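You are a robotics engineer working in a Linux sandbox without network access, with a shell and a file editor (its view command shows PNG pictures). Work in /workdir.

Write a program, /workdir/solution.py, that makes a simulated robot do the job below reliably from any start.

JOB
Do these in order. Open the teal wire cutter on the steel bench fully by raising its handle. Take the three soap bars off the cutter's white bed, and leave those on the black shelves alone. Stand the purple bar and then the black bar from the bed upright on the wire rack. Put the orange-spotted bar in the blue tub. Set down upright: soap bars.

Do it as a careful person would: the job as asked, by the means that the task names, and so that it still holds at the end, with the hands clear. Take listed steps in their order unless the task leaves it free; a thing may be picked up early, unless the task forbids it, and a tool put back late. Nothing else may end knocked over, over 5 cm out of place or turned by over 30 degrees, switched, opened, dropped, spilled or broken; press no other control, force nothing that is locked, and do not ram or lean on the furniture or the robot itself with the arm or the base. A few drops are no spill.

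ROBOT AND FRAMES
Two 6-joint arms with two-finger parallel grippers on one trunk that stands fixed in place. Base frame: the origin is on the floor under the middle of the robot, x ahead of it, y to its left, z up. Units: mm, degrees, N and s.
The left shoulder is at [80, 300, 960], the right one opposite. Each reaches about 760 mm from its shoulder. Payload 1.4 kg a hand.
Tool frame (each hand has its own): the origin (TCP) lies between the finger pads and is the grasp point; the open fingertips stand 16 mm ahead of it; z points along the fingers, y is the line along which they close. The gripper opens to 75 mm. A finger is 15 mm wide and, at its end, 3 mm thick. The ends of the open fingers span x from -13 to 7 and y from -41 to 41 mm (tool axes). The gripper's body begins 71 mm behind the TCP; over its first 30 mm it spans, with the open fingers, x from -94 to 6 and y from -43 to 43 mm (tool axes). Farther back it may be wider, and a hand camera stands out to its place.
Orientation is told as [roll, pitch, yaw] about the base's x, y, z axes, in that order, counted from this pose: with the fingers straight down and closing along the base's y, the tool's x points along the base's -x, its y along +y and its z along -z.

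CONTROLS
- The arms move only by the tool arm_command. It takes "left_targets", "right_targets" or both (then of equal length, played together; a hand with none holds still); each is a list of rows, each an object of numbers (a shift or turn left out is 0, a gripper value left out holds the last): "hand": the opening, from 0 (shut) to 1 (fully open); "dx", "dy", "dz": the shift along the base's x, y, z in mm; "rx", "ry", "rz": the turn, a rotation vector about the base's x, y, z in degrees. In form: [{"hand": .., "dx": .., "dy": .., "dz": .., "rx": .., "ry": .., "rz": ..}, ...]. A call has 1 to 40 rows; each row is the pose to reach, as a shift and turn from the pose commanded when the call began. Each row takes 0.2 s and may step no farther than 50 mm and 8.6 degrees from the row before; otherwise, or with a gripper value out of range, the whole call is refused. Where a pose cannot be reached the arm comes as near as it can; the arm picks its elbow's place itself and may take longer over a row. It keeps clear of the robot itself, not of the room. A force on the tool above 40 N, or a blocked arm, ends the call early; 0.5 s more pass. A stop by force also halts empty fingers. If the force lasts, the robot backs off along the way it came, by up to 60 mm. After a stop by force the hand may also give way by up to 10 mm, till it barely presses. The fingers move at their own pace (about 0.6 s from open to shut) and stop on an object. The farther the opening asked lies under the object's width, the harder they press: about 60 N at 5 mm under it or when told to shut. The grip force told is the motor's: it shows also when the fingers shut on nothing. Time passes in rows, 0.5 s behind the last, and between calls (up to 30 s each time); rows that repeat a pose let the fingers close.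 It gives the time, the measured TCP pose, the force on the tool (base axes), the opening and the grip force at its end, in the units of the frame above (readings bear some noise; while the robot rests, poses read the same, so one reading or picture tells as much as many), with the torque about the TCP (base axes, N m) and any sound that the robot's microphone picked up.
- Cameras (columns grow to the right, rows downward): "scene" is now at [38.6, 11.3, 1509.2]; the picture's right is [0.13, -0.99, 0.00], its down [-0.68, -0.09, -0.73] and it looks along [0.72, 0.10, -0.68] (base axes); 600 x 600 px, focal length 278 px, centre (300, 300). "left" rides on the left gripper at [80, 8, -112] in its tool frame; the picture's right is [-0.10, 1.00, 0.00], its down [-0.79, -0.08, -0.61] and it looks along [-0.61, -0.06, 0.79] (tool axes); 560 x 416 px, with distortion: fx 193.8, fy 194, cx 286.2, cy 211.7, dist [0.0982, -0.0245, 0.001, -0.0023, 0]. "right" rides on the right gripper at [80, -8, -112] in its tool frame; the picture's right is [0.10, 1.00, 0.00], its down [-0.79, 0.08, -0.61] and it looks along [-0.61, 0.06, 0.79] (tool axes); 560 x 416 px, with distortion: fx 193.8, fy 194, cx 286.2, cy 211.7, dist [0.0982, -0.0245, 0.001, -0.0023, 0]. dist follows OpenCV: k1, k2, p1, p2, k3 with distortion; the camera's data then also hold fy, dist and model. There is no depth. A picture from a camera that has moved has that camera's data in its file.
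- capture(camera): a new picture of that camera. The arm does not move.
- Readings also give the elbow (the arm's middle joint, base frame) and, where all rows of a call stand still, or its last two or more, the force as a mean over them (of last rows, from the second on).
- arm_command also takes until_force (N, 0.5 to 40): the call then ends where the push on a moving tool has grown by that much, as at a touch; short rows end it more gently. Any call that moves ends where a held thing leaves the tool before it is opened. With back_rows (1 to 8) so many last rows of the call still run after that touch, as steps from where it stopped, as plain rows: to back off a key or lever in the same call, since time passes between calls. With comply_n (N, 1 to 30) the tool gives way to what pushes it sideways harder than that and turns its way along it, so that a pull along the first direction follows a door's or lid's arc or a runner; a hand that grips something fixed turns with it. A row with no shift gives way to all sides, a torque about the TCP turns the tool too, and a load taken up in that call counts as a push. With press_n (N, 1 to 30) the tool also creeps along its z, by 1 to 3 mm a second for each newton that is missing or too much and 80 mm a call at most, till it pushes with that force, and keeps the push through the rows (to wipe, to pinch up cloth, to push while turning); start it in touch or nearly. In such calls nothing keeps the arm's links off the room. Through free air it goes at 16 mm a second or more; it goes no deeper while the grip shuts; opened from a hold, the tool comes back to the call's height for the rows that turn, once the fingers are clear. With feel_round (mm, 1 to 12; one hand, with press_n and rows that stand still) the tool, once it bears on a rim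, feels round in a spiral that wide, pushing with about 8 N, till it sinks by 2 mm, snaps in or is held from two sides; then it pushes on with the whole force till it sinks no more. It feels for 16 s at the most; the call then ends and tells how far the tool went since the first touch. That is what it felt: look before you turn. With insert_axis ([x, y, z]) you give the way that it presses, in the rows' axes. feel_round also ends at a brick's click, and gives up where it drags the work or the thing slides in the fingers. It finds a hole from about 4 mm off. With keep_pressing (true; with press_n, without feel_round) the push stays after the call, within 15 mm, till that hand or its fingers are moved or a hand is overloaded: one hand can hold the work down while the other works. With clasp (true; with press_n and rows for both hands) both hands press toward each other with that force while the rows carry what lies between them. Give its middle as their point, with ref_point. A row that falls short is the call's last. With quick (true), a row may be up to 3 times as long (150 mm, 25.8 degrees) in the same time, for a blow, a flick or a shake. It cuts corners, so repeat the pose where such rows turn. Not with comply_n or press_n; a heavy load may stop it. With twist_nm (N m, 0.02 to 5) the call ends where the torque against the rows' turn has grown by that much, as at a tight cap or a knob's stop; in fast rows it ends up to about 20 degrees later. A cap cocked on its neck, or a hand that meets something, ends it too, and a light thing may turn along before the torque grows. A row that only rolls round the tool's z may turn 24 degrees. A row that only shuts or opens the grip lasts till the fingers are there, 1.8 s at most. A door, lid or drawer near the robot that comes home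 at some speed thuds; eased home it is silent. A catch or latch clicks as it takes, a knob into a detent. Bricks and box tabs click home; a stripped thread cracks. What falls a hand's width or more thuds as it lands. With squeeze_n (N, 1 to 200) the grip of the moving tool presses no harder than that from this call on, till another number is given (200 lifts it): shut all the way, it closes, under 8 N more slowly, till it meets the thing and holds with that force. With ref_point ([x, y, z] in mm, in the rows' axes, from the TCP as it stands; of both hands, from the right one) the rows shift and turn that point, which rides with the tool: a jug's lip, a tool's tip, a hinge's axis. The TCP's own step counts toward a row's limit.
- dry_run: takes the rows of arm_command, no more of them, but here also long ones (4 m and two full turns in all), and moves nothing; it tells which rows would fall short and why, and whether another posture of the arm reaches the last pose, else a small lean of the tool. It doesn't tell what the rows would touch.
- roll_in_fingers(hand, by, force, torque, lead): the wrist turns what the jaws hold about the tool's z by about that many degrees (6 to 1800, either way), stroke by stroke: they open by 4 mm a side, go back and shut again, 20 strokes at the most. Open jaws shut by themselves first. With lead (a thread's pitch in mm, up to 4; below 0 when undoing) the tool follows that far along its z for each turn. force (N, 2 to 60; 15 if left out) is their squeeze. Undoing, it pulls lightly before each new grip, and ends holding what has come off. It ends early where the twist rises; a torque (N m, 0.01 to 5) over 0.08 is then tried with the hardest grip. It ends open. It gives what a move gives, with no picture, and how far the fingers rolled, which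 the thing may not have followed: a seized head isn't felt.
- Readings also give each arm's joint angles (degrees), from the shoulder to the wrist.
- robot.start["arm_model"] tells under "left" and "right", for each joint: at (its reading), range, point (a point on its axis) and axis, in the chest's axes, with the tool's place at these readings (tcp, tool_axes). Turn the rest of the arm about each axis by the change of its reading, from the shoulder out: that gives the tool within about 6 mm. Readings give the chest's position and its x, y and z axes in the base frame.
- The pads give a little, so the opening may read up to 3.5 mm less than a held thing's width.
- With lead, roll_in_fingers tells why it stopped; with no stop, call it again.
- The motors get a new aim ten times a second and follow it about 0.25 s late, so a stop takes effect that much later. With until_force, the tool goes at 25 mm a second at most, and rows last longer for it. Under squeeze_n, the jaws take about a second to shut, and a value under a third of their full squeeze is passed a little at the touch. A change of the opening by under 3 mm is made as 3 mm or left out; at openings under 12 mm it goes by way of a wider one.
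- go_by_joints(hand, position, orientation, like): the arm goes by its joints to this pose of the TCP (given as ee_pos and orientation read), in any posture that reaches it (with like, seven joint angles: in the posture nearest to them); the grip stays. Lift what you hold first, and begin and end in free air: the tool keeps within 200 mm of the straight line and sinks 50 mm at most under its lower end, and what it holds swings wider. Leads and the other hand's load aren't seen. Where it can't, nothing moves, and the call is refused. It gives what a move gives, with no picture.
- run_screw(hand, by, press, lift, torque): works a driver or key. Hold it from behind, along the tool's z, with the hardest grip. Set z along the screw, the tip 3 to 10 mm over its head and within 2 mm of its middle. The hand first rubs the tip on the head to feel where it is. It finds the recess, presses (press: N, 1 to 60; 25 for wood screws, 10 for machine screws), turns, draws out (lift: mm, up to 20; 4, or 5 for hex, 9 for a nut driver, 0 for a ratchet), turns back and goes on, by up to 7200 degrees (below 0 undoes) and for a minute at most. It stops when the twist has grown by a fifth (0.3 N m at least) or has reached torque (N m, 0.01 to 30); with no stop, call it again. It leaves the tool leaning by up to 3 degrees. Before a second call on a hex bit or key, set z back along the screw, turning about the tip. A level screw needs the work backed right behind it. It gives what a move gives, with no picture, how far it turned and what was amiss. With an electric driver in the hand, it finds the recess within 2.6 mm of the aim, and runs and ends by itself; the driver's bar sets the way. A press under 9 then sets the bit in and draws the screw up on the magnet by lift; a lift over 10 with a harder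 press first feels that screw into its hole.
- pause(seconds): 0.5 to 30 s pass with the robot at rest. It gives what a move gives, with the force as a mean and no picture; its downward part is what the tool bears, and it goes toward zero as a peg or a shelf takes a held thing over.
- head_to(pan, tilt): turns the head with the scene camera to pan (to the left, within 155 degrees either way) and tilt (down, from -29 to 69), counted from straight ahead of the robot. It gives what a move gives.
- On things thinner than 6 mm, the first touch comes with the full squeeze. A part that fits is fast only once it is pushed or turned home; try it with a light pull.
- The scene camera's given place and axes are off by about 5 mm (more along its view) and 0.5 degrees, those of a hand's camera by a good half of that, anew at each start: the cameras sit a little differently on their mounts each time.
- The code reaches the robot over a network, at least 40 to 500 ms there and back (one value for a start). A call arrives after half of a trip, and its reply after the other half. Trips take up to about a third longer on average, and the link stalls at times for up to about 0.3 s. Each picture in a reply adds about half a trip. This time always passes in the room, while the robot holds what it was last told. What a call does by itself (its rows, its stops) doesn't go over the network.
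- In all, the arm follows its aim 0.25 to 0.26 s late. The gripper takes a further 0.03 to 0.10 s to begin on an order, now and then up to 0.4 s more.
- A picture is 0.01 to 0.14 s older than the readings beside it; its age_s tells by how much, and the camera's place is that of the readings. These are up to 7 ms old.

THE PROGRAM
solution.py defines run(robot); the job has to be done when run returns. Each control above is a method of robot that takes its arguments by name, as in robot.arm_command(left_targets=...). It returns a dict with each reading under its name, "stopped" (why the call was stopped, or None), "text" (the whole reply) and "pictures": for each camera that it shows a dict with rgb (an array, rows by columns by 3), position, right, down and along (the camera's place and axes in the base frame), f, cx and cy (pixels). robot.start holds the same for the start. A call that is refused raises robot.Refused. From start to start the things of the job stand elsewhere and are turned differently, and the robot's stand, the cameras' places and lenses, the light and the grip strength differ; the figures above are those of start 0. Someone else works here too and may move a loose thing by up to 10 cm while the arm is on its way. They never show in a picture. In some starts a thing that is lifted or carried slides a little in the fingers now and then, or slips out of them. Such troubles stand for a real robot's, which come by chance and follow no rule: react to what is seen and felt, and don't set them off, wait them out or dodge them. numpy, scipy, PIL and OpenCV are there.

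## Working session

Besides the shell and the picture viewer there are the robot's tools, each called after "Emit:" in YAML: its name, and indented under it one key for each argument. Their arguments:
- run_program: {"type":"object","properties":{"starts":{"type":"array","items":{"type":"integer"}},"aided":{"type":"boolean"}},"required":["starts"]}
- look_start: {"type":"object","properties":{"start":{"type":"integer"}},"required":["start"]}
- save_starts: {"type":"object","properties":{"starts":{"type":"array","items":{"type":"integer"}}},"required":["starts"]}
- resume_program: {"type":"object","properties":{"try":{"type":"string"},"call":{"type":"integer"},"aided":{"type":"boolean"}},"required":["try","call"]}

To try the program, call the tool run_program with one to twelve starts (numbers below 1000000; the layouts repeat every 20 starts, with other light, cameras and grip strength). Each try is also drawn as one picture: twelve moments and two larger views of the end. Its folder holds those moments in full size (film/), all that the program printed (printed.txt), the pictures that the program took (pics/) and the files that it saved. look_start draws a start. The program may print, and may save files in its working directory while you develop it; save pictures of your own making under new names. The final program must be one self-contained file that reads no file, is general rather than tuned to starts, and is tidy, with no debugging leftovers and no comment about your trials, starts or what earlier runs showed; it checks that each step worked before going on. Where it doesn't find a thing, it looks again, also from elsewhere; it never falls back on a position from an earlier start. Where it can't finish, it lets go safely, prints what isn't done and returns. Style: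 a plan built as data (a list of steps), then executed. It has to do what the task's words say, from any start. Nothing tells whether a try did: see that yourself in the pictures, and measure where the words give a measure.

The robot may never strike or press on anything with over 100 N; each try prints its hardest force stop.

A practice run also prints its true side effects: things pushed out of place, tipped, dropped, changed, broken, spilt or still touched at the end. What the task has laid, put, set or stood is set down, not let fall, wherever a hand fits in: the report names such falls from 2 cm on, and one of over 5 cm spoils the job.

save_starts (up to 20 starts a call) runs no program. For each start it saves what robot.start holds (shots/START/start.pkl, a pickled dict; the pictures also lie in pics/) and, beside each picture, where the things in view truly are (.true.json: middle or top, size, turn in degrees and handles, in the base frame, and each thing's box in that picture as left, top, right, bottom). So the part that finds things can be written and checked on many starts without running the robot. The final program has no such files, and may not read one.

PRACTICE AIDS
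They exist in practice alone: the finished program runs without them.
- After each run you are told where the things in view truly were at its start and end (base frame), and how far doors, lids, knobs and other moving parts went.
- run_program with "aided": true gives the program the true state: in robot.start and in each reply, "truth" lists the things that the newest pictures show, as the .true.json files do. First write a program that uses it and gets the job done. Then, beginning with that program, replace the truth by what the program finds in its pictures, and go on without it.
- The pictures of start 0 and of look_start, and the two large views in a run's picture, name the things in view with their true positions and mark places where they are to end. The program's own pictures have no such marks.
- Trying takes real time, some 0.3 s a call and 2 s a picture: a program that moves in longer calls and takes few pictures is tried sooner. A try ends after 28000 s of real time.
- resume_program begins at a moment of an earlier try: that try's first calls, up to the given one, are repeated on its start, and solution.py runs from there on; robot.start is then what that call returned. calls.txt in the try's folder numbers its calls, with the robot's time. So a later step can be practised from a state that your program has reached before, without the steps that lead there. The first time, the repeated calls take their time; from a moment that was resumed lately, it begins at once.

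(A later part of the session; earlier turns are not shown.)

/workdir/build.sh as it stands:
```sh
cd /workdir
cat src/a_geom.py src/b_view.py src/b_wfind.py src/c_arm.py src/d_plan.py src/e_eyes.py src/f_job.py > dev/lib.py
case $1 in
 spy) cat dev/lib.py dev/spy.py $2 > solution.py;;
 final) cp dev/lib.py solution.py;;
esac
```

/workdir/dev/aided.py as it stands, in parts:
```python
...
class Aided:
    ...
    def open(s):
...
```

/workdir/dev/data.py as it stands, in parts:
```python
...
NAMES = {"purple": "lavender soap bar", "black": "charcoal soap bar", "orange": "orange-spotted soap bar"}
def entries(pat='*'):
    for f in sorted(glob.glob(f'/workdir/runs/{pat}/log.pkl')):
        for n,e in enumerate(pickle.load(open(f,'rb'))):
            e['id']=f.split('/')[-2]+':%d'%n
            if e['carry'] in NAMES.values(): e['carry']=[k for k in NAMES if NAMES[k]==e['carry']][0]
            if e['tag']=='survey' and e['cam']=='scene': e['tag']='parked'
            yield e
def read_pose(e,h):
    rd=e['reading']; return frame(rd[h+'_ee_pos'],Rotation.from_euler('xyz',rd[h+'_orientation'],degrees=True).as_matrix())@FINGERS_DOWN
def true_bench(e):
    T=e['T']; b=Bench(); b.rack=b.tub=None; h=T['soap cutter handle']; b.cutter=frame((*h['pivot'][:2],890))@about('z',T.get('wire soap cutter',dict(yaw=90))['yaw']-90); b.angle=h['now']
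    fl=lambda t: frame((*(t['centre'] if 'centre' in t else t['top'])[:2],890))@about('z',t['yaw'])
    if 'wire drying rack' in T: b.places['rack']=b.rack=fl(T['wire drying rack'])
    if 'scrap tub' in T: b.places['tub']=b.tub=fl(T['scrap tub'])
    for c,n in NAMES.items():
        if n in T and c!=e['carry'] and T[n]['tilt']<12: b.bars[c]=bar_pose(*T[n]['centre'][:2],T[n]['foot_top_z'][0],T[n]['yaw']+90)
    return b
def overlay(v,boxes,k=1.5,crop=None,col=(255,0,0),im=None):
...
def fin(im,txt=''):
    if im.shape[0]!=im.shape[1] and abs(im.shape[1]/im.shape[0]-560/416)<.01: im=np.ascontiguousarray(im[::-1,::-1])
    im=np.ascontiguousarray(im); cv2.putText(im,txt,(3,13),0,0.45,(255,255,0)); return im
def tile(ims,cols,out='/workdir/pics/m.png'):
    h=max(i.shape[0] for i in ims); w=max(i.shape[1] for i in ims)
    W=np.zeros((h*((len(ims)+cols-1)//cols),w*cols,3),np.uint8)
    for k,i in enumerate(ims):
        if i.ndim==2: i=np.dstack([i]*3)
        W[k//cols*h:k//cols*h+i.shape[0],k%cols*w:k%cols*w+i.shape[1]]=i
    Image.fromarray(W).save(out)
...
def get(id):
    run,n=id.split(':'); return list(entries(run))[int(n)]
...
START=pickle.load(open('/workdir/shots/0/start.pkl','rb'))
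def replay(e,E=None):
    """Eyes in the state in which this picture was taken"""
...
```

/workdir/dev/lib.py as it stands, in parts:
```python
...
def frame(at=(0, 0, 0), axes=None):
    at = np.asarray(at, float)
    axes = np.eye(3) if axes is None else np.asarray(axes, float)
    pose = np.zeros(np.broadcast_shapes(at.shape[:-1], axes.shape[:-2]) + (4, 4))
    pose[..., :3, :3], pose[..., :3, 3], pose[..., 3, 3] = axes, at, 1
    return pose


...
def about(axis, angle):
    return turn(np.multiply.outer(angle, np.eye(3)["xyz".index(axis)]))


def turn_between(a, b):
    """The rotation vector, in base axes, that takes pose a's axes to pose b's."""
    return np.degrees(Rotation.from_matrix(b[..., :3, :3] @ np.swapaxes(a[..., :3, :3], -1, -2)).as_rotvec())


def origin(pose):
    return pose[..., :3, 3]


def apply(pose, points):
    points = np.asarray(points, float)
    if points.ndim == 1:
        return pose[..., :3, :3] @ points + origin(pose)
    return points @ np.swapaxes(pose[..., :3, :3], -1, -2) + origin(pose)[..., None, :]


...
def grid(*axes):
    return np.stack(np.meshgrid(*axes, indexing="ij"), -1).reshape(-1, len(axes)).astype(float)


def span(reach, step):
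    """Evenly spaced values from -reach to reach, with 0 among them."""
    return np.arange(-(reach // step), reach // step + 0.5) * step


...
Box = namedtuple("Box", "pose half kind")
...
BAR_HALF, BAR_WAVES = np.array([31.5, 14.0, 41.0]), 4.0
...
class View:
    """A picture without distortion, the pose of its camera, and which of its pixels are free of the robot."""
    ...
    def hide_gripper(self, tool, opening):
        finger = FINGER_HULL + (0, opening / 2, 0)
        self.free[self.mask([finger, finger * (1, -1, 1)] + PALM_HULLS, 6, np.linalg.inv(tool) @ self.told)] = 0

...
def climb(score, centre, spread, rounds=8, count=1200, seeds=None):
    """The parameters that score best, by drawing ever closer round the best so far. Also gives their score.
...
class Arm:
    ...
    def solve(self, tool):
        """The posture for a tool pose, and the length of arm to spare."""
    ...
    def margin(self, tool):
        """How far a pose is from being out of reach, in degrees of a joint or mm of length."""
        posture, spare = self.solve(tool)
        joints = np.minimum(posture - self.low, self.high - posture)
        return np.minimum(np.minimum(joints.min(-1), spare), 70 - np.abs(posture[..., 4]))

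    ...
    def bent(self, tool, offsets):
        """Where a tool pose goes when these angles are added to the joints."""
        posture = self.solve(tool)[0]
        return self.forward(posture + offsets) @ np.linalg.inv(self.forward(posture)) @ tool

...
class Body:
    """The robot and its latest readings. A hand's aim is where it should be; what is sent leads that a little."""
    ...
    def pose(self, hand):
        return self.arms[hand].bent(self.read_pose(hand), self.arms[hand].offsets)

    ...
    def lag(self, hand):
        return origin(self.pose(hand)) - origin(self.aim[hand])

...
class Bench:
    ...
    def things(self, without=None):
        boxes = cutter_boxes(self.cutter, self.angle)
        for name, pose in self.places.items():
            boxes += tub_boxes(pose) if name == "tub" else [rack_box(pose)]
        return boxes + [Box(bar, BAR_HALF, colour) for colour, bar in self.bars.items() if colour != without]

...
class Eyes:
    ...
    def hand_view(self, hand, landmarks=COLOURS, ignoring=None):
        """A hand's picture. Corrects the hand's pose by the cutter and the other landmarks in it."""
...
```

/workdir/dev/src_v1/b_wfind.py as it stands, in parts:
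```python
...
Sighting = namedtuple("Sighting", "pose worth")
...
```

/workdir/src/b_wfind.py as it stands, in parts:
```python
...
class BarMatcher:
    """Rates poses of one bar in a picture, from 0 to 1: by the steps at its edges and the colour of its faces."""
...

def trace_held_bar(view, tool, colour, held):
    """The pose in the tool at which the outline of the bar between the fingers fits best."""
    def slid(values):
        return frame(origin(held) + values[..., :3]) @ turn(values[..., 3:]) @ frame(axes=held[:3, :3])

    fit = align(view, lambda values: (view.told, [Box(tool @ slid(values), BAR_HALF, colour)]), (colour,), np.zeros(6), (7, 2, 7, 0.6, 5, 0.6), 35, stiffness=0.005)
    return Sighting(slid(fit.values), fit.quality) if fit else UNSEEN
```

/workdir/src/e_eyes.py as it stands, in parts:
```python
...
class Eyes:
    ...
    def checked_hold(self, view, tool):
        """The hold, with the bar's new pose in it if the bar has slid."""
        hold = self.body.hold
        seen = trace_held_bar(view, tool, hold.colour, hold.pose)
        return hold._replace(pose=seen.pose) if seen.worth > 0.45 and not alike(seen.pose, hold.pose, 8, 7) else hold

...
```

Emit:
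run_program:
  starts: [28,29,30,31]
  aided: true

```text
start 28: the program ran to its end; ended at 212 s after 91 calls; force stops 0; side effects: none; picture: runs/012_start28/film.png
truly, at the start (base frame, mm): soap cutter handle middle [684.0, 200.0, 1054.0], turned to 50.0 degrees (shut 0.0, open 74.0); lavender soap bar middle [605.0, 44.0, 965.0], turned 88.0 degrees; wire drying rack top [546.0, -221.0, 912.0], turned 155.0 degrees; charcoal soap bar middle [605.0, 156.0, 965.0], turned 92.0 degrees; orange-spotted soap bar middle [605.0, 300.0, 965.0], turned 90.0 degrees; scrap tub middle [500.0, 510.0, 930.0], turned 90.0 degrees; soap crumb middle [382.0, 444.0, 891.0], turned 170.0 degrees; wire drying rack middle [546.0, -221.0, 901.0], turned 155.0 degrees; sponge middle [600.0, -380.0, 906.0]; alcohol spray bottle middle [480.0, -540.0, 1002.0], turned -90.0 degrees; wire soap cutter middle [574.0, 200.0, 922.0], turned 90.0 degrees; ninth wire peg middle [578.0, 291.0, 1104.0], turned to 0.0 degrees (shut 0.0, open 360.0); eighth wire peg middle [578.0, 263.0, 1104.0], turned to -0.0 degrees (shut 0.0, open 360.0); eleventh wire peg middle [578.0, 348.0, 1104.0], turned to -0.0 degrees (shut 0.0, open 360.0)
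truly, at the end (base frame, mm): soap cutter handle middle [759.0, 200.0, 1039.0], turned to 86.0 degrees (shut 0.0, open 74.0); lavender soap bar middle [586.0, -256.0, 953.0], turned 140.0 degrees; charcoal soap bar middle [492.0, -198.0, 953.0], turned 4.0 degrees; orange-spotted soap bar middle [496.0, 520.0, 936.0], turned 149.0 degrees; scrap tub middle [500.0, 510.0, 930.0], turned 90.0 degrees; alcohol spray bottle middle [480.0, -540.0, 1002.0], turned -90.0 degrees; soap crumb middle [476.0, 531.0, 896.0], turned -73.0 degrees; soap crumb middle [530.0, 513.0, 896.0], turned -33.0 degrees
truly, parts that move: soap cutter handle turns from 0 (shut) to 74 (open) degrees: 50 at the start, 50 to 86 on the way, 86 at the end; ninth wire peg turns from 0 (shut) to 360 (open) degrees: 0 at the start, 0 to 0 on the way, 0 at the end; eighth wire peg turns from 0 (shut) to 360 (open) degrees: -0 at the start, -0 to -0 on the way, -0 at the end; eleventh wire peg turns from 0 (shut) to 360 (open) degrees: -0 at the start, -0 to -0 on the way, -0 at the end; sixth wire peg turns from 0 (shut) to 360 (open) degrees: 0 at the start, 0 to 0 on the way, 0 at the end; seventh wire peg turns from 0 (shut) to 360 (open) degrees: -0 at the start, -0 to -0 on the way, -0 at the end; fifth wire peg turns from 0 (shut) to 360 (open) degrees: 0 at the start, 0 to 0 on the way, 0 at the end; fourth wire peg turns from 0 (shut) to 360 (open) degrees: -0 at the start, -0 to -0 on the way, -0 at the end
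  survey 0 black [22.  6.] -4
  survey 3 black [19.  3.] -4
the right hand takes the purple bar to the rack
  ahead 9 purple [-2.  9.] -0
  down 27 lag 0>9 foot 21 tilt 3 off [  2. -17.] price 2 tilt 0
  survey 10 black [19.  3.] -4
  ahead 11 black [7. 1.] -3
the left hand takes the black bar to the rack
  slid [ 9. -0.  2.] [ 0.  4. -0.] true tilt 1
  down 17 lag -6>2 foot 22 tilt 3 off [ 2. -4.] price 3 tilt 0
the left hand takes the orange bar to the tub
  down 17 lag 1>8 foot 4 tilt 1 off [-3.  1.] price 12 tilt 0

start 29: the program ran to its end; ended at 265 s after 131 calls; force stops 0; side effects: none; picture: runs/012_start29/film.png
truly, at the start (base frame, mm): soap cutter handle middle [684.0, 100.0, 1054.0], turned to 50.0 degrees (shut 0.0, open 74.0); lavender soap bar middle [605.0, -56.0, 965.0], turned 88.0 degrees; wire drying rack top [524.0, -318.0, 912.0], turned -178.0 degrees; charcoal soap bar middle [605.0, 56.0, 965.0], turned 92.0 degrees; orange-spotted soap bar middle [605.0, 200.0, 965.0], turned 90.0 degrees; scrap tub middle [500.0, 410.0, 930.0], turned 90.0 degrees; wire drying rack middle [524.0, -318.0, 901.0], turned -178.0 degrees; sponge middle [600.0, -480.0, 906.0]; wire soap cutter middle [574.0, 100.0, 922.0], turned 90.0 degrees; alcohol spray bottle middle [480.0, -640.0, 1002.0], turned -90.0 degrees; alcohol spray bottle trigger middle [480.0, -609.0, 1070.0], turned to -0.0 degrees (shut 0.0, open 20.0)
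truly, at the end (base frame, mm): soap cutter handle middle [759.0, 100.0, 1039.0], turned to 86.0 degrees (shut 0.0, open 74.0); lavender soap bar middle [458.0, -312.0, 953.0], turned 28.0 degrees; wire drying rack top [527.0, -320.0, 912.0], turned -179.0 degrees; charcoal soap bar middle [593.0, -303.0, 953.0], turned 32.0 degrees; orange-spotted soap bar middle [605.0, 200.0, 965.0], turned 90.0 degrees; scrap tub middle [500.0, 410.0, 930.0], turned 90.0 degrees; alcohol spray bottle trigger middle [480.0, -609.0, 1070.0], turned to -0.0 degrees (shut 0.0, open 20.0); alcohol spray bottle middle [480.0, -640.0, 1002.0], turned -90.0 degrees; soap crumb middle [476.0, 431.0, 896.0], turned -73.0 degrees
truly, parts that move: soap cutter handle turns from 0 (shut) to 74 (open) degrees: 50 at the start, 50 to 86 on the way, 86 at the end; alcohol spray bottle trigger turns from 0 (shut) to 20 (open) degrees: -0 at the start, -0 to -0 on the way, -0 at the end; ninth wire peg turns from 0 (shut) to 360 (open) degrees: 0 at the start, 0 to 0 on the way, 0 at the end; tenth wire peg turns from 0 (shut) to 360 (open) degrees: -0 at the start, -0 to -0 on the way, 0 at the end; eighth wire peg turns from 0 (shut) to 360 (open) degrees: -0 at the start, -0 to -0 on the way, -0 at the end; eleventh wire peg turns from 0 (shut) to 360 (open) degrees: -0 at the start, -0 to -0 on the way, -0 at the end; seventh wire peg turns from 0 (shut) to 360 (open) degrees: -0 at the start, -0 to -0 on the way, -0 at the end; sixth wire peg turns from 0 (shut) to 360 (open) degrees: 0 at the start, 0 to 0 on the way, 0 at the end
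  survey 0 black [27.  4.] 3|rack [4. 6.] 0
  survey 3 black [26.  2.] 2
the right hand takes the purple bar to the rack
  slid [ 4. -0.  5.] [ 0. -9. -0.] true tilt 11
stand the purple bar on the rack: something is in the way of the purple bar
  survey 8 black [26.  2.] 2
the right hand takes the purple bar to the rack
  slid [8. 0. 4.] [ 0. -3. -0.] true tilt 1
  down 12 lag 6>17 foot 21 tilt 2 off [-11.   4.] price 1 tilt 0
  survey 13 black [27.  2.] 2
  ahead 14 black [11. -2.] 4
the right hand takes the black bar to the rack
  slid [-5. -0. -1.] [  0. -12.  -0.] true tilt 19
stand the black bar on the rack: something is in the way of the black bar
  survey 18 rack [3. 6.] 0
the right hand takes the black bar to the rack
stand the black bar on the rack: something is in the way of the black bar
the right hand takes the black bar to the rack
stand the black bar on the rack: something is in the way of the black bar
the right hand takes the black bar to the rack
stand the black bar on the rack: something is in the way of the black bar
the right hand takes the black bar to the rack
stand the black bar on the rack: something is in the way of the black bar
the right hand takes the black bar to the rack
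stand the black bar on the rack: something is in the way of the black bar
the right hand takes the black bar to the rack
stand the black bar on the rack: something is in the way of the black bar
the right hand takes the black bar to the rack
  slid [-4. -0. -8.] [0. 2. 0.] true tilt 2
stand the black bar on the rack: something is in the way of the black bar
the right hand takes the black bar to the rack
stand the black bar on the rack: something is in the way of the black bar
the right hand takes the black bar to the rack
stand the black bar on the rack: something is in the way of the black bar
the right hand takes the black bar to the rack
stand the black bar on the rack: something is in the way of the black bar
the right hand takes the black bar to the rack
stand the black bar on the rack: something is in the way of the black bar
not done: stand the black bar on the rack
not done: stand the orange-spotted bar in the tub

start 30: the program ran to its end; ended at 203 s after 92 calls; force stops 0; side effects: none; picture: runs/012_start30/film.png
truly, at the start (base frame, mm): soap cutter handle middle [634.0, 150.0, 1054.0], turned to 50.0 degrees (shut 0.0, open 74.0); lavender soap bar middle [555.0, -6.0, 965.0], turned 88.0 degrees; wire drying rack top [560.0, -220.0, 912.0], turned -45.0 degrees; charcoal soap bar middle [555.0, 106.0, 965.0], turned 92.0 degrees; orange-spotted soap bar middle [555.0, 250.0, 965.0], turned 90.0 degrees; scrap tub middle [450.0, 460.0, 930.0], turned 90.0 degrees; alcohol spray bottle trigger middle [430.0, -559.0, 1070.0], turned to -0.0 degrees (shut 0.0, open 20.0); eleventh wire peg middle [528.0, 298.0, 1104.0], turned to -0.0 degrees (shut 0.0, open 360.0); ninth wire peg middle [528.0, 241.0, 1104.0], turned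 to 0.0 degrees (shut 0.0, open 360.0); alcohol spray bottle middle [430.0, -590.0, 1002.0], turned -90.0 degrees; eighth wire peg middle [528.0, 213.0, 1104.0], turned to -0.0 degrees (shut 0.0, open 360.0); seventh wire peg middle [528.0, 184.0, 1104.0], turned to -0.0 degrees (shut 0.0, open 360.0); sixth wire peg middle [528.0, 155.0, 1104.0], turned to 0.0 degrees (shut 0.0, open 360.0); fifth wire peg middle [528.0, 127.0, 1104.0], turned to 0.0 degrees (shut 0.0, open 360.0); fourth wire peg middle [528.0, 98.0, 1104.0], turned to -0.0 degrees (shut 0.0, open 360.0); wire soap cutter middle [524.0, 150.0, 922.0], turned 90.0 degrees
truly, at the end (base frame, mm): soap cutter handle middle [709.0, 150.0, 1039.0], turned to 86.0 degrees (shut 0.0, open 74.0); lavender soap bar middle [511.0, -182.0, 953.0], turned 135.0 degrees; charcoal soap bar middle [582.0, -255.0, 953.0], turned 133.0 degrees; orange-spotted soap bar middle [449.0, 474.0, 936.0], turned 149.0 degrees; scrap tub middle [450.0, 460.0, 930.0], turned 90.0 degrees; alcohol spray bottle middle [430.0, -590.0, 1002.0], turned -90.0 degrees; soap crumb middle [426.0, 481.0, 896.0], turned -73.0 degrees; soap crumb middle [468.0, 434.0, 896.0], turned -113.0 degrees; soap crumb middle [480.0, 463.0, 896.0], turned -33.0 degrees
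truly, parts that move: soap cutter handle turns from 0 (shut) to 74 (open) degrees: 50 at the start, 49.9 to 86 on the way, 86 at the end; alcohol spray bottle trigger turns from 0 (shut) to 20 (open) degrees: -0 at the start, -0 to -0 on the way, -0 at the end; eleventh wire peg turns from 0 (shut) to 360 (open) degrees: -0 at the start, -0 to -0 on the way, -0 at the end; ninth wire peg turns from 0 (shut) to 360 (open) degrees: 0 at the start, 0 to 0 on the way, 0 at the end; eighth wire peg turns from 0 (shut) to 360 (open) degrees: -0 at the start, -0 to -0 on the way, -0 at the end; seventh wire peg turns from 0 (shut) to 360 (open) degrees: -0 at the start, -0 to -0 on the way, -0 at the end; sixth wire peg turns from 0 (shut) to 360 (open) degrees: 0 at the start, 0 to 0 on the way, 0 at the end; fifth wire peg turns from 0 (shut) to 360 (open) degrees: 0 at the start, 0 to 0 on the way, 0 at the end
the right hand takes the purple bar to the rack
  down 22 lag 1>9 foot 22 tilt 2 off [-4. -6.] price 0 tilt 0
the right hand takes the black bar to the rack
  down 22 lag 2>10 foot 22 tilt 1 off [-6. -6.] price 1 tilt 0
the left hand takes the orange bar to the tub
  down 22 lag 4>9 foot 4 tilt 0 off [-1.  4.] price 13 tilt 0

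start 31: the program ran to its end; ended at 198 s after 92 calls; force stops 0; side effects: none; picture: runs/012_start31/film.png
truly, at the start (base frame, mm): soap cutter handle middle [634.0, 150.0, 1054.0], turned to 50.0 degrees (shut 0.0, open 74.0); lavender soap bar middle [562.0, -15.0, 965.0], turned -112.0 degrees; wire drying rack top [517.0, -230.0, 912.0], turned 178.0 degrees; charcoal soap bar middle [555.0, 106.0, 965.0], turned 92.0 degrees; orange-spotted soap bar middle [555.0, 250.0, 965.0], turned 90.0 degrees; scrap tub middle [450.0, 460.0, 930.0], turned 90.0 degrees; alcohol spray bottle trigger middle [430.0, -559.0, 1070.0], turned to -0.0 degrees (shut 0.0, open 20.0); eleventh wire peg middle [528.0, 298.0, 1104.0], turned to -0.0 degrees (shut 0.0, open 360.0); ninth wire peg middle [528.0, 241.0, 1104.0], turned to 0.0 degrees (shut 0.0, open 360.0); alcohol spray bottle middle [430.0, -590.0, 1002.0], turned -90.0 degrees; eighth wire peg middle [528.0, 213.0, 1104.0], turned to -0.0 degrees (shut 0.0, open 360.0); seventh wire peg middle [528.0, 184.0, 1104.0], turned to -0.0 degrees (shut 0.0, open 360.0); sixth wire peg middle [528.0, 155.0, 1104.0], turned to 0.0 degrees (shut 0.0, open 360.0); fifth wire peg middle [528.0, 127.0, 1104.0], turned to 0.0 degrees (shut 0.0, open 360.0); fourth wire peg middle [528.0, 98.0, 1104.0], turned to -0.0 degrees (shut 0.0, open 360.0); wire soap cutter middle [524.0, 150.0, 922.0], turned 90.0 degrees
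truly, at the end (base frame, mm): soap cutter handle middle [709.0, 150.0, 1039.0], turned to 86.0 degrees (shut 0.0, open 74.0); lavender soap bar middle [558.0, -235.0, 953.0], turned -31.0 degrees; charcoal soap bar middle [464.0, -225.0, 953.0], turned 14.0 degrees; orange-spotted soap bar middle [453.0, 474.0, 936.0], turned 149.0 degrees; scrap tub middle [450.0, 460.0, 930.0], turned 90.0 degrees; alcohol spray bottle trigger middle [430.0, -559.0, 1070.0], turned to -0.0 degrees (shut 0.0, open 20.0); alcohol spray bottle middle [430.0, -590.0, 1002.0], turned -90.0 degrees; soap crumb middle [426.0, 481.0, 896.0], turned -73.0 degrees; soap crumb middle [468.0, 434.0, 896.0], turned -113.0 degrees; soap crumb middle [480.0, 463.0, 896.0], turned -33.0 degrees
truly, parts that move: soap cutter handle turns from 0 (shut) to 74 (open) degrees: 50 at the start, 50 to 86 on the way, 86 at the end; alcohol spray bottle trigger turns from 0 (shut) to 20 (open) degrees: -0 at the start, -0 to -0 on the way, -0 at the end; eleventh wire peg turns from 0 (shut) to 360 (open) degrees: -0 at the start, -0 to -0 on the way, -0 at the end; ninth wire peg turns from 0 (shut) to 360 (open) degrees: 0 at the start, 0 to 0 on the way, 0 at the end; eighth wire peg turns from 0 (shut) to 360 (open) degrees: -0 at the start, -0 to -0 on the way, -0 at the end; seventh wire peg turns from 0 (shut) to 360 (open) degrees: -0 at the start, -0 to -0 on the way, -0 at the end; sixth wire peg turns from 0 (shut) to 360 (open) degrees: 0 at the start, 0 to 0 on the way, 0 at the end; fifth wire peg turns from 0 (shut) to 360 (open) degrees: 0 at the start, 0 to 0 on the way, 0 at the end
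the right hand takes the purple bar to the rack
  down 27 lag 2>8 foot 22 tilt 1 off [ 3. -5.] price 3 tilt 0
the left hand takes the black bar to the rack
  ahead 16 black [-10.  -3.] -1
  down 12 lag -2>9 foot 21 tilt 3 off [8. 1.] price 1 tilt 0
the left hand takes the orange bar to the tub
  slid [ 2. -2. 10.] [-0. -0.  0.] true tilt 3
  down 17 lag -0>7 foot 4 tilt 5 off [4. 5.] price 13 tilt 0
```

```bash
cd /workdir/dev; cat > w11.py <<'E'
from data import *
E=list(entries(sys.argv[1])); ims=[]
for n in map(int,sys.argv[2:]):
    e=E[n]; ey=replay(e); h=e['cam']; body=ey.body; before=body.pose(h); o=e['offsets'][h]; h0=body.hold
    v=ey.hand_view(h); hold=body.hold; t=e['T'][NAMES[hold.colour]]; B=body.pose(h)@hold.pose
    C=np.linalg.inv(true_bench(e).cutter); D=np.linalg.inv(e['cutter'])
    print(n,e['tag'],'off',o,body.arms[h].offsets,'shift',origin(body.pose(h))-origin(before),'bar err',apply(D,origin(B))-apply(C,t['centre']),'tilt',t['tilt'],'%.0f'%np.degrees(np.arccos(B[2,2])),'foot',t['foot_top_z'][0]-890,'lag',body.lag(h),'q',body.arms[h].solve(before)[0],'m %.0f'%body.arms[h].margin(before))
    ims.append(fin(overlay(v,ey.bench.things()+[Box(B,BAR_HALF,'x')],1),e['id']))
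tile(ims,3)
E
OMP_NUM_THREADS=1 python3 - <<'E'
from data import *
print([(n,e['cam'][0],e['tag'][:7]) for n,e in enumerate(entries('012_start29'))][:26])
E
OMP_NUM_THREADS=1 python3 w11.py 012_start29 7 10 17 20 23 26
```

```text
[(0, 's', 'parked'), (1, 'l', 'approac'), (2, 'l', 'approac'), (3, 's', 'parked'), (4, 'r', 'home_in'), (5, 'r', 'home_in'), (6, 's', 'has_mov'), (7, 'r', 'confirm'), (8, 's', 'parked'), (9, 's', 'has_mov'), (10, 'r', 'confirm'), (11, 'r', 'set_dow'), (12, 'r', 'set_dow'), (13, 's', 'parked'), (14, 'r', 'home_in'), (15, 'r', 'home_in'), (16, 's', 'has_mov'), (17, 'r', 'confirm'), (18, 's', 'parked'), (19, 's', 'has_mov'), (20, 'r', 'confirm'), (21, 's', 'parked'), (22, 's', 'has_mov'), (23, 'r', 'confirm'), (24, 's', 'parked'), (25, 's', 'has_mov')]
7 confirm_spot off [-0.9  2.3 -2.8  0.9 -2.8 -1.8] [-0.9  2.3 -2.8  0.9 -2.8 -1.8] shift [0. 0. 0.] bar err [ 3.8  0.4 28.1] tilt 11 7 foot 22.0 lag [-1.8 -0.1 -2.3] q [13.8 12.9 78.6 67.2 49.7 61.5] m 20
10 confirm_spot off [-0.9  2.3 -2.8  0.9 -2.8 -1.8] [-0.9  2.3 -2.8  0.9 -2.8 -1.8] shift [0. 0. 0.] bar err [ 5.  -2.8 17.9] tilt 1 3 foot 41.0 lag [ 0.3 -0.7 -0.1] q [10.3 16.2 68.3 75.1 42.  61.3] m 28
17 confirm_spot off [-1.6  1.  -2.   2.6 -3.8 -1.8] [-1.6  1.  -2.   2.6 -3.8 -1.8] shift [0. 0. 0.] bar err [-9.  -3.9 36.2] tilt 19 10 foot 26.0 lag [-0.3 -0.6 -1. ] q [11.9 23.6 77.5 22.9 49.6 26.5] m 20
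20 confirm_spot off [-1.6  1.  -2.   2.6 -3.8 -1.8] [-1.6  1.  -2.   2.6 -3.8 -1.8] shift [0. 0. 0.] bar err [-6.2 -8.2 34.3] tilt 5 1 foot 36.0 lag [0.2 0.4 1. ] q [12.  41.7 37.8 72.  53.4 56.7] m 17
23 confirm_spot off [-1.6  1.  -2.   2.6 -3.8 -1.8] [-1.6  1.  -2.   2.6 -3.8 -1.8] shift [0. 0. 0.] bar err [ -4.4 -12.3  35.7] tilt 3 1 foot 30.0 lag [ 0.3  0.3 -0.7] q [12.  40.4 41.6 69.  53.9 55.2] m 16
26 confirm_spot off [-1.6  1.  -2.   2.6 -3.8 -1.8] [-1.6  1.  -2.   2.6 -3.8 -1.8] shift [0. 0. 0.] bar err [ -4.1 -13.3  34.2] tilt 1 1 foot 37.0 lag [ 0.2 -0.1  0.7] q [11.6 40.4 40.3 69.8 52.6 55.2] m 17
```

View /workdir/pics/m.png

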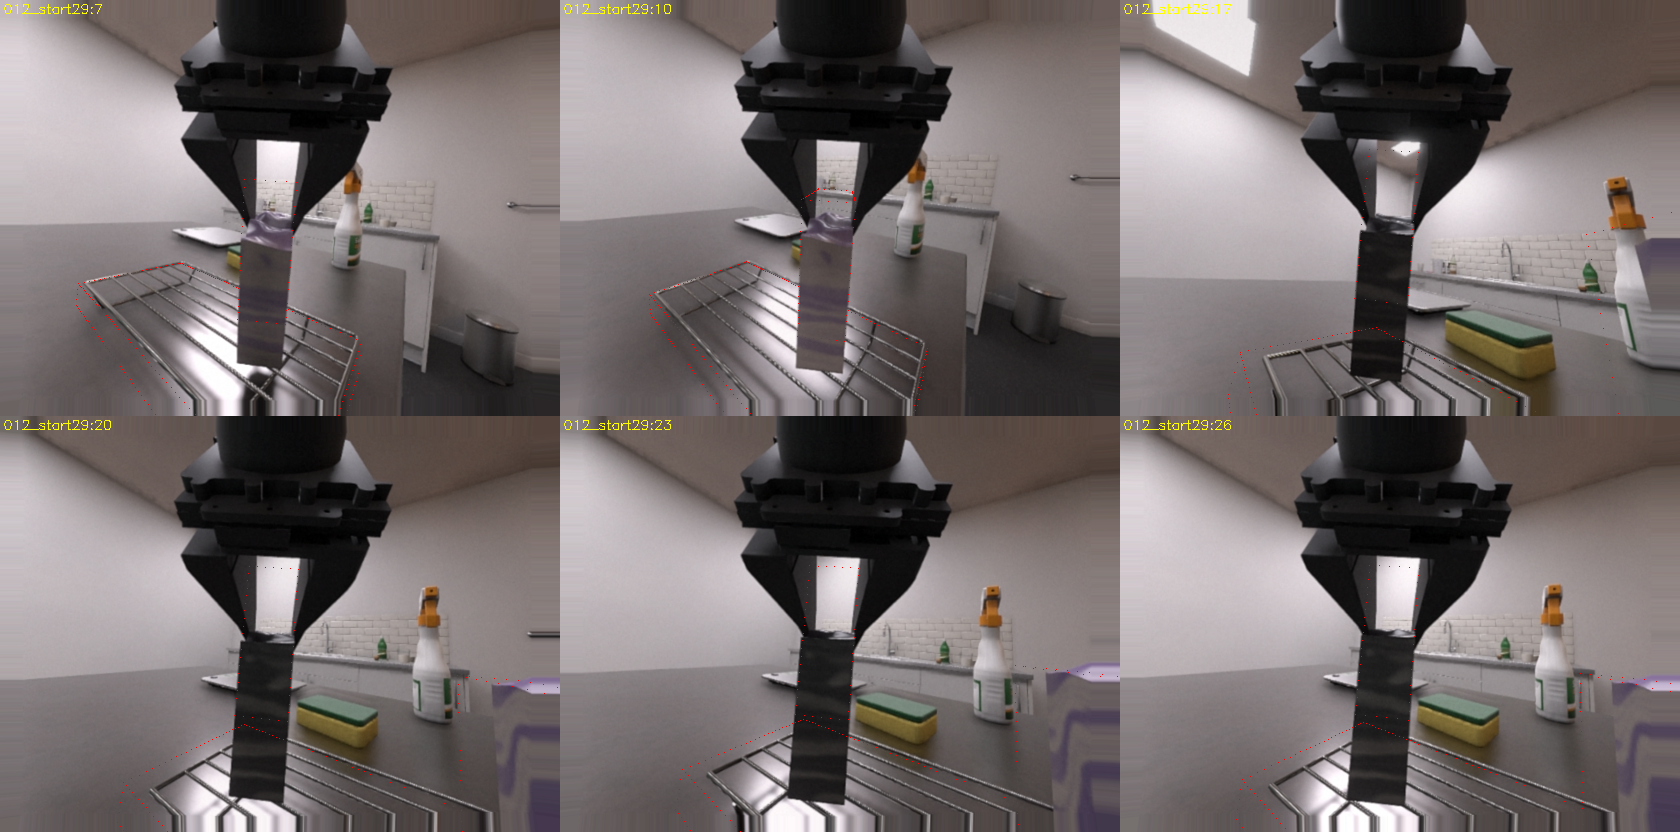

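```bash
cd /workdir; python3 - <<'E'
W='src/b_wfind.py'
s=open(W).read()
a=s.index('def trace_held_bar(')
s=s[:a]+'''def find_held_bar(view, tool, colour, held):
    """The pose in the tool of the bar between the fingers, which may have slid and tipped from the given one."""
    matcher = BarMatcher(view, colour, [], origin(tool))

    def slid(values):
        return frame(origin(held) + values[..., :3]) @ about("y", values[..., 3]) @ frame(axes=held[:3, :3])

    def score(drawn, fineness):
        return matcher(tool @ slid(drawn), fineness) - 0.01 * ((drawn / (25, 2, 25, 15)) ** 2).sum(1)

    values, worth = climb(score, None, (6, 2, 6, 6), 8, 900, grid(span(48, 4), (0,), span(48, 4), span(36, 6)))
    return Sighting(slid(values), worth)
'''
open(W,'w').write(s)
s=open('src/e_eyes.py').read().replace('trace_held_bar','find_held_bar'); open('src/e_eyes.py','w').write(s)
E
sh build.sh lib; cd dev; cat > t_held.py <<'E'
from data import *
from multiprocessing import Pool
def one(a):
    e,held=a; h=e['cam']; c=e['carry']; v=View(e['pic']); tool=read_pose(e,h); v.hide_gripper(tool,e['reading'][h+'_grip_width'])
    s=find_held_bar(v,tool,c,held); t=e['T'][NAMES[c]]; arm=Body(type('R',(),dict(start=START))).arms[h]; B=arm.bent(tool,e['offsets'][h])@s.pose
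    d=np.array([*(origin(s.pose)-origin(held)),turn_between(held,s.pose)[1],100*s.worth]); err=[B[2,3]-t['centre'][2],np.degrees(np.arccos(B[2,2])),t['tilt']]
    im=overlay(v,[Box(tool@s.pose,BAR_HALF,c)],1.3,col=(0,255,0))[:400,230:520]
    return e['id'],c,d,np.array(err),fin(im[::-1,::-1],e['id'][4:]+' %d'%d[4])
A=[]; held=None
for e in entries(sys.argv[1]):
    if not e.get('hold'): held=None; continue
    if held is None: held=e['hold'][2]
    if e['cam']!='scene' and e['tag'] in sys.argv[2].split(','): A.append((e,held))
ims=[]
for id,c,d,err,im in Pool(2).imap(one,A):
    print(id,c[0],d.round(),err.round()); ims.append(im)
tile(ims[:18],6)
E
OMP_NUM_THREADS=1 python3 t_held.py '012*' confirm_spot
```

```text
012_start28:7 p [ 9. -1. -6. 11. 56.] [-9. 11.  4.]
012_start28:14 b [ 7. -0. -2. -1. 63.] [-1.  2.  1.]
012_start28:23 o [ 6.  2. -5. -4. 67.] [3. 4. 1.]
012_start29:7 p [24. -0. 19.  3. 57.] [ 4.  5. 11.]
012_start29:10 p [26. -0. 23. -9. 56.] [-2.  0.  1.]
012_start29:17 b [ 27.  -0.  20. -14.  64.] [-1. 13. 19.]
012_start29:20 b [28. -1. 16. -6. 62.] [-2.  6.  5.]
012_start29:23 b [30. -0. 14. -3. 64.] [-1.  8.  3.]
012_start29:26 b [30. -1. 13. -3. 64.] [-3.  9.  1.]
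012_start29:29 b [30. -1. 12. -3. 65.] [-3.  8.  1.]
012_start29:32 b [30. -1. 12. -6. 65.] [-3.  5.  1.]
012_start29:35 b [30. -1. 11. -8. 62.] [-1.  4.  2.]
012_start29:38 b [30. -1. 11. -8. 63.] [-1.  4.  2.]
012_start29:41 b [31. -1.  9. -4. 66.] [-3.  5.  3.]
012_start29:44 b [31. -1.  8. -3. 66.] [-3.  6.  3.]
012_start29:47 b [30. -1.  8. -4. 66.] [-2.  6.  4.]
012_start29:50 b [31. -1. 10. -4. 67.] [-4.  5.  4.]
012_start30:7 p [ 4. -0. -9.  2. 54.] [5. 1. 2.]
012_start30:14 b [ 2.  1. -5. -5. 62.] [2. 5. 1.]
012_start30:23 o [-1.  1. -1. -0. 66.] [-0.  0.  0.]
012_start31:7 p [-0.  1. -6. -4. 60.] [6. 5. 4.]
012_start31:14 b [15. -2. -6. -5. 58.] [-2.  5.  1.]
012_start31:23 o [ 2. -1.  3.  7. 67.] [2. 7. 3.]
```

```bash
cd /workdir && ls . dev src runs 2>/dev/null && wc -l src/*.py && cat build.sh
```

```text
.:
build.sh
dev
pics
runs
shots
solution.py
src
start0
summ.py

dev:
aided.py
b_view_old.py
base0.py
bundle.py
data.py
e1.py
e2.py
e3.py
eyes_truth.py
fit0.py
kin0.py
layouts.py
lib.py
mont.py
par.json
plan_all.py
scenes.pkl
spy.py
src_v1
t_ahead.py
t_bar.py
t_bars.py
t_cutter.py
t_hand.py
t_held.py
t_pre.py
t_pre2.py
t_scene.py
vis0.py
w1.py
w10.py
w11.py
w2.py
w3.py
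w4.py
w5.py
w6.py
w7.py
w8.py
w9.py
zoom.py

runs:
002_start3
003_start9
004_start9
005_start0
006_start1
006_start6
006_start7
007_start20
007_start23
007_start27
008_start23
008_start40
009_start22
009_start23
009_start26
010_start22
010_start23
010_start24
010_start26
011_start28
011_start29
011_start30
011_start31
012_start28
012_start29
012_start30
012_start31

src:
a_geom.py
b_view.py
b_wfind.py
c_arm.py
d_plan.py
e_eyes.py
f_job.py
  202 src/a_geom.py
  290 src/b_view.py
  195 src/b_wfind.py
  262 src/c_arm.py
  270 src/d_plan.py
  163 src/e_eyes.py
  333 src/f_job.py
 1715 total
cd /workdir
cat src/a_geom.py src/b_view.py src/b_wfind.py src/c_arm.py src/d_plan.py src/e_eyes.py src/f_job.py > dev/lib.py
case $1 in
 spy) cat dev/lib.py dev/spy.py $2 > solution.py;;
 final) cp dev/lib.py solution.py;;
esac
```

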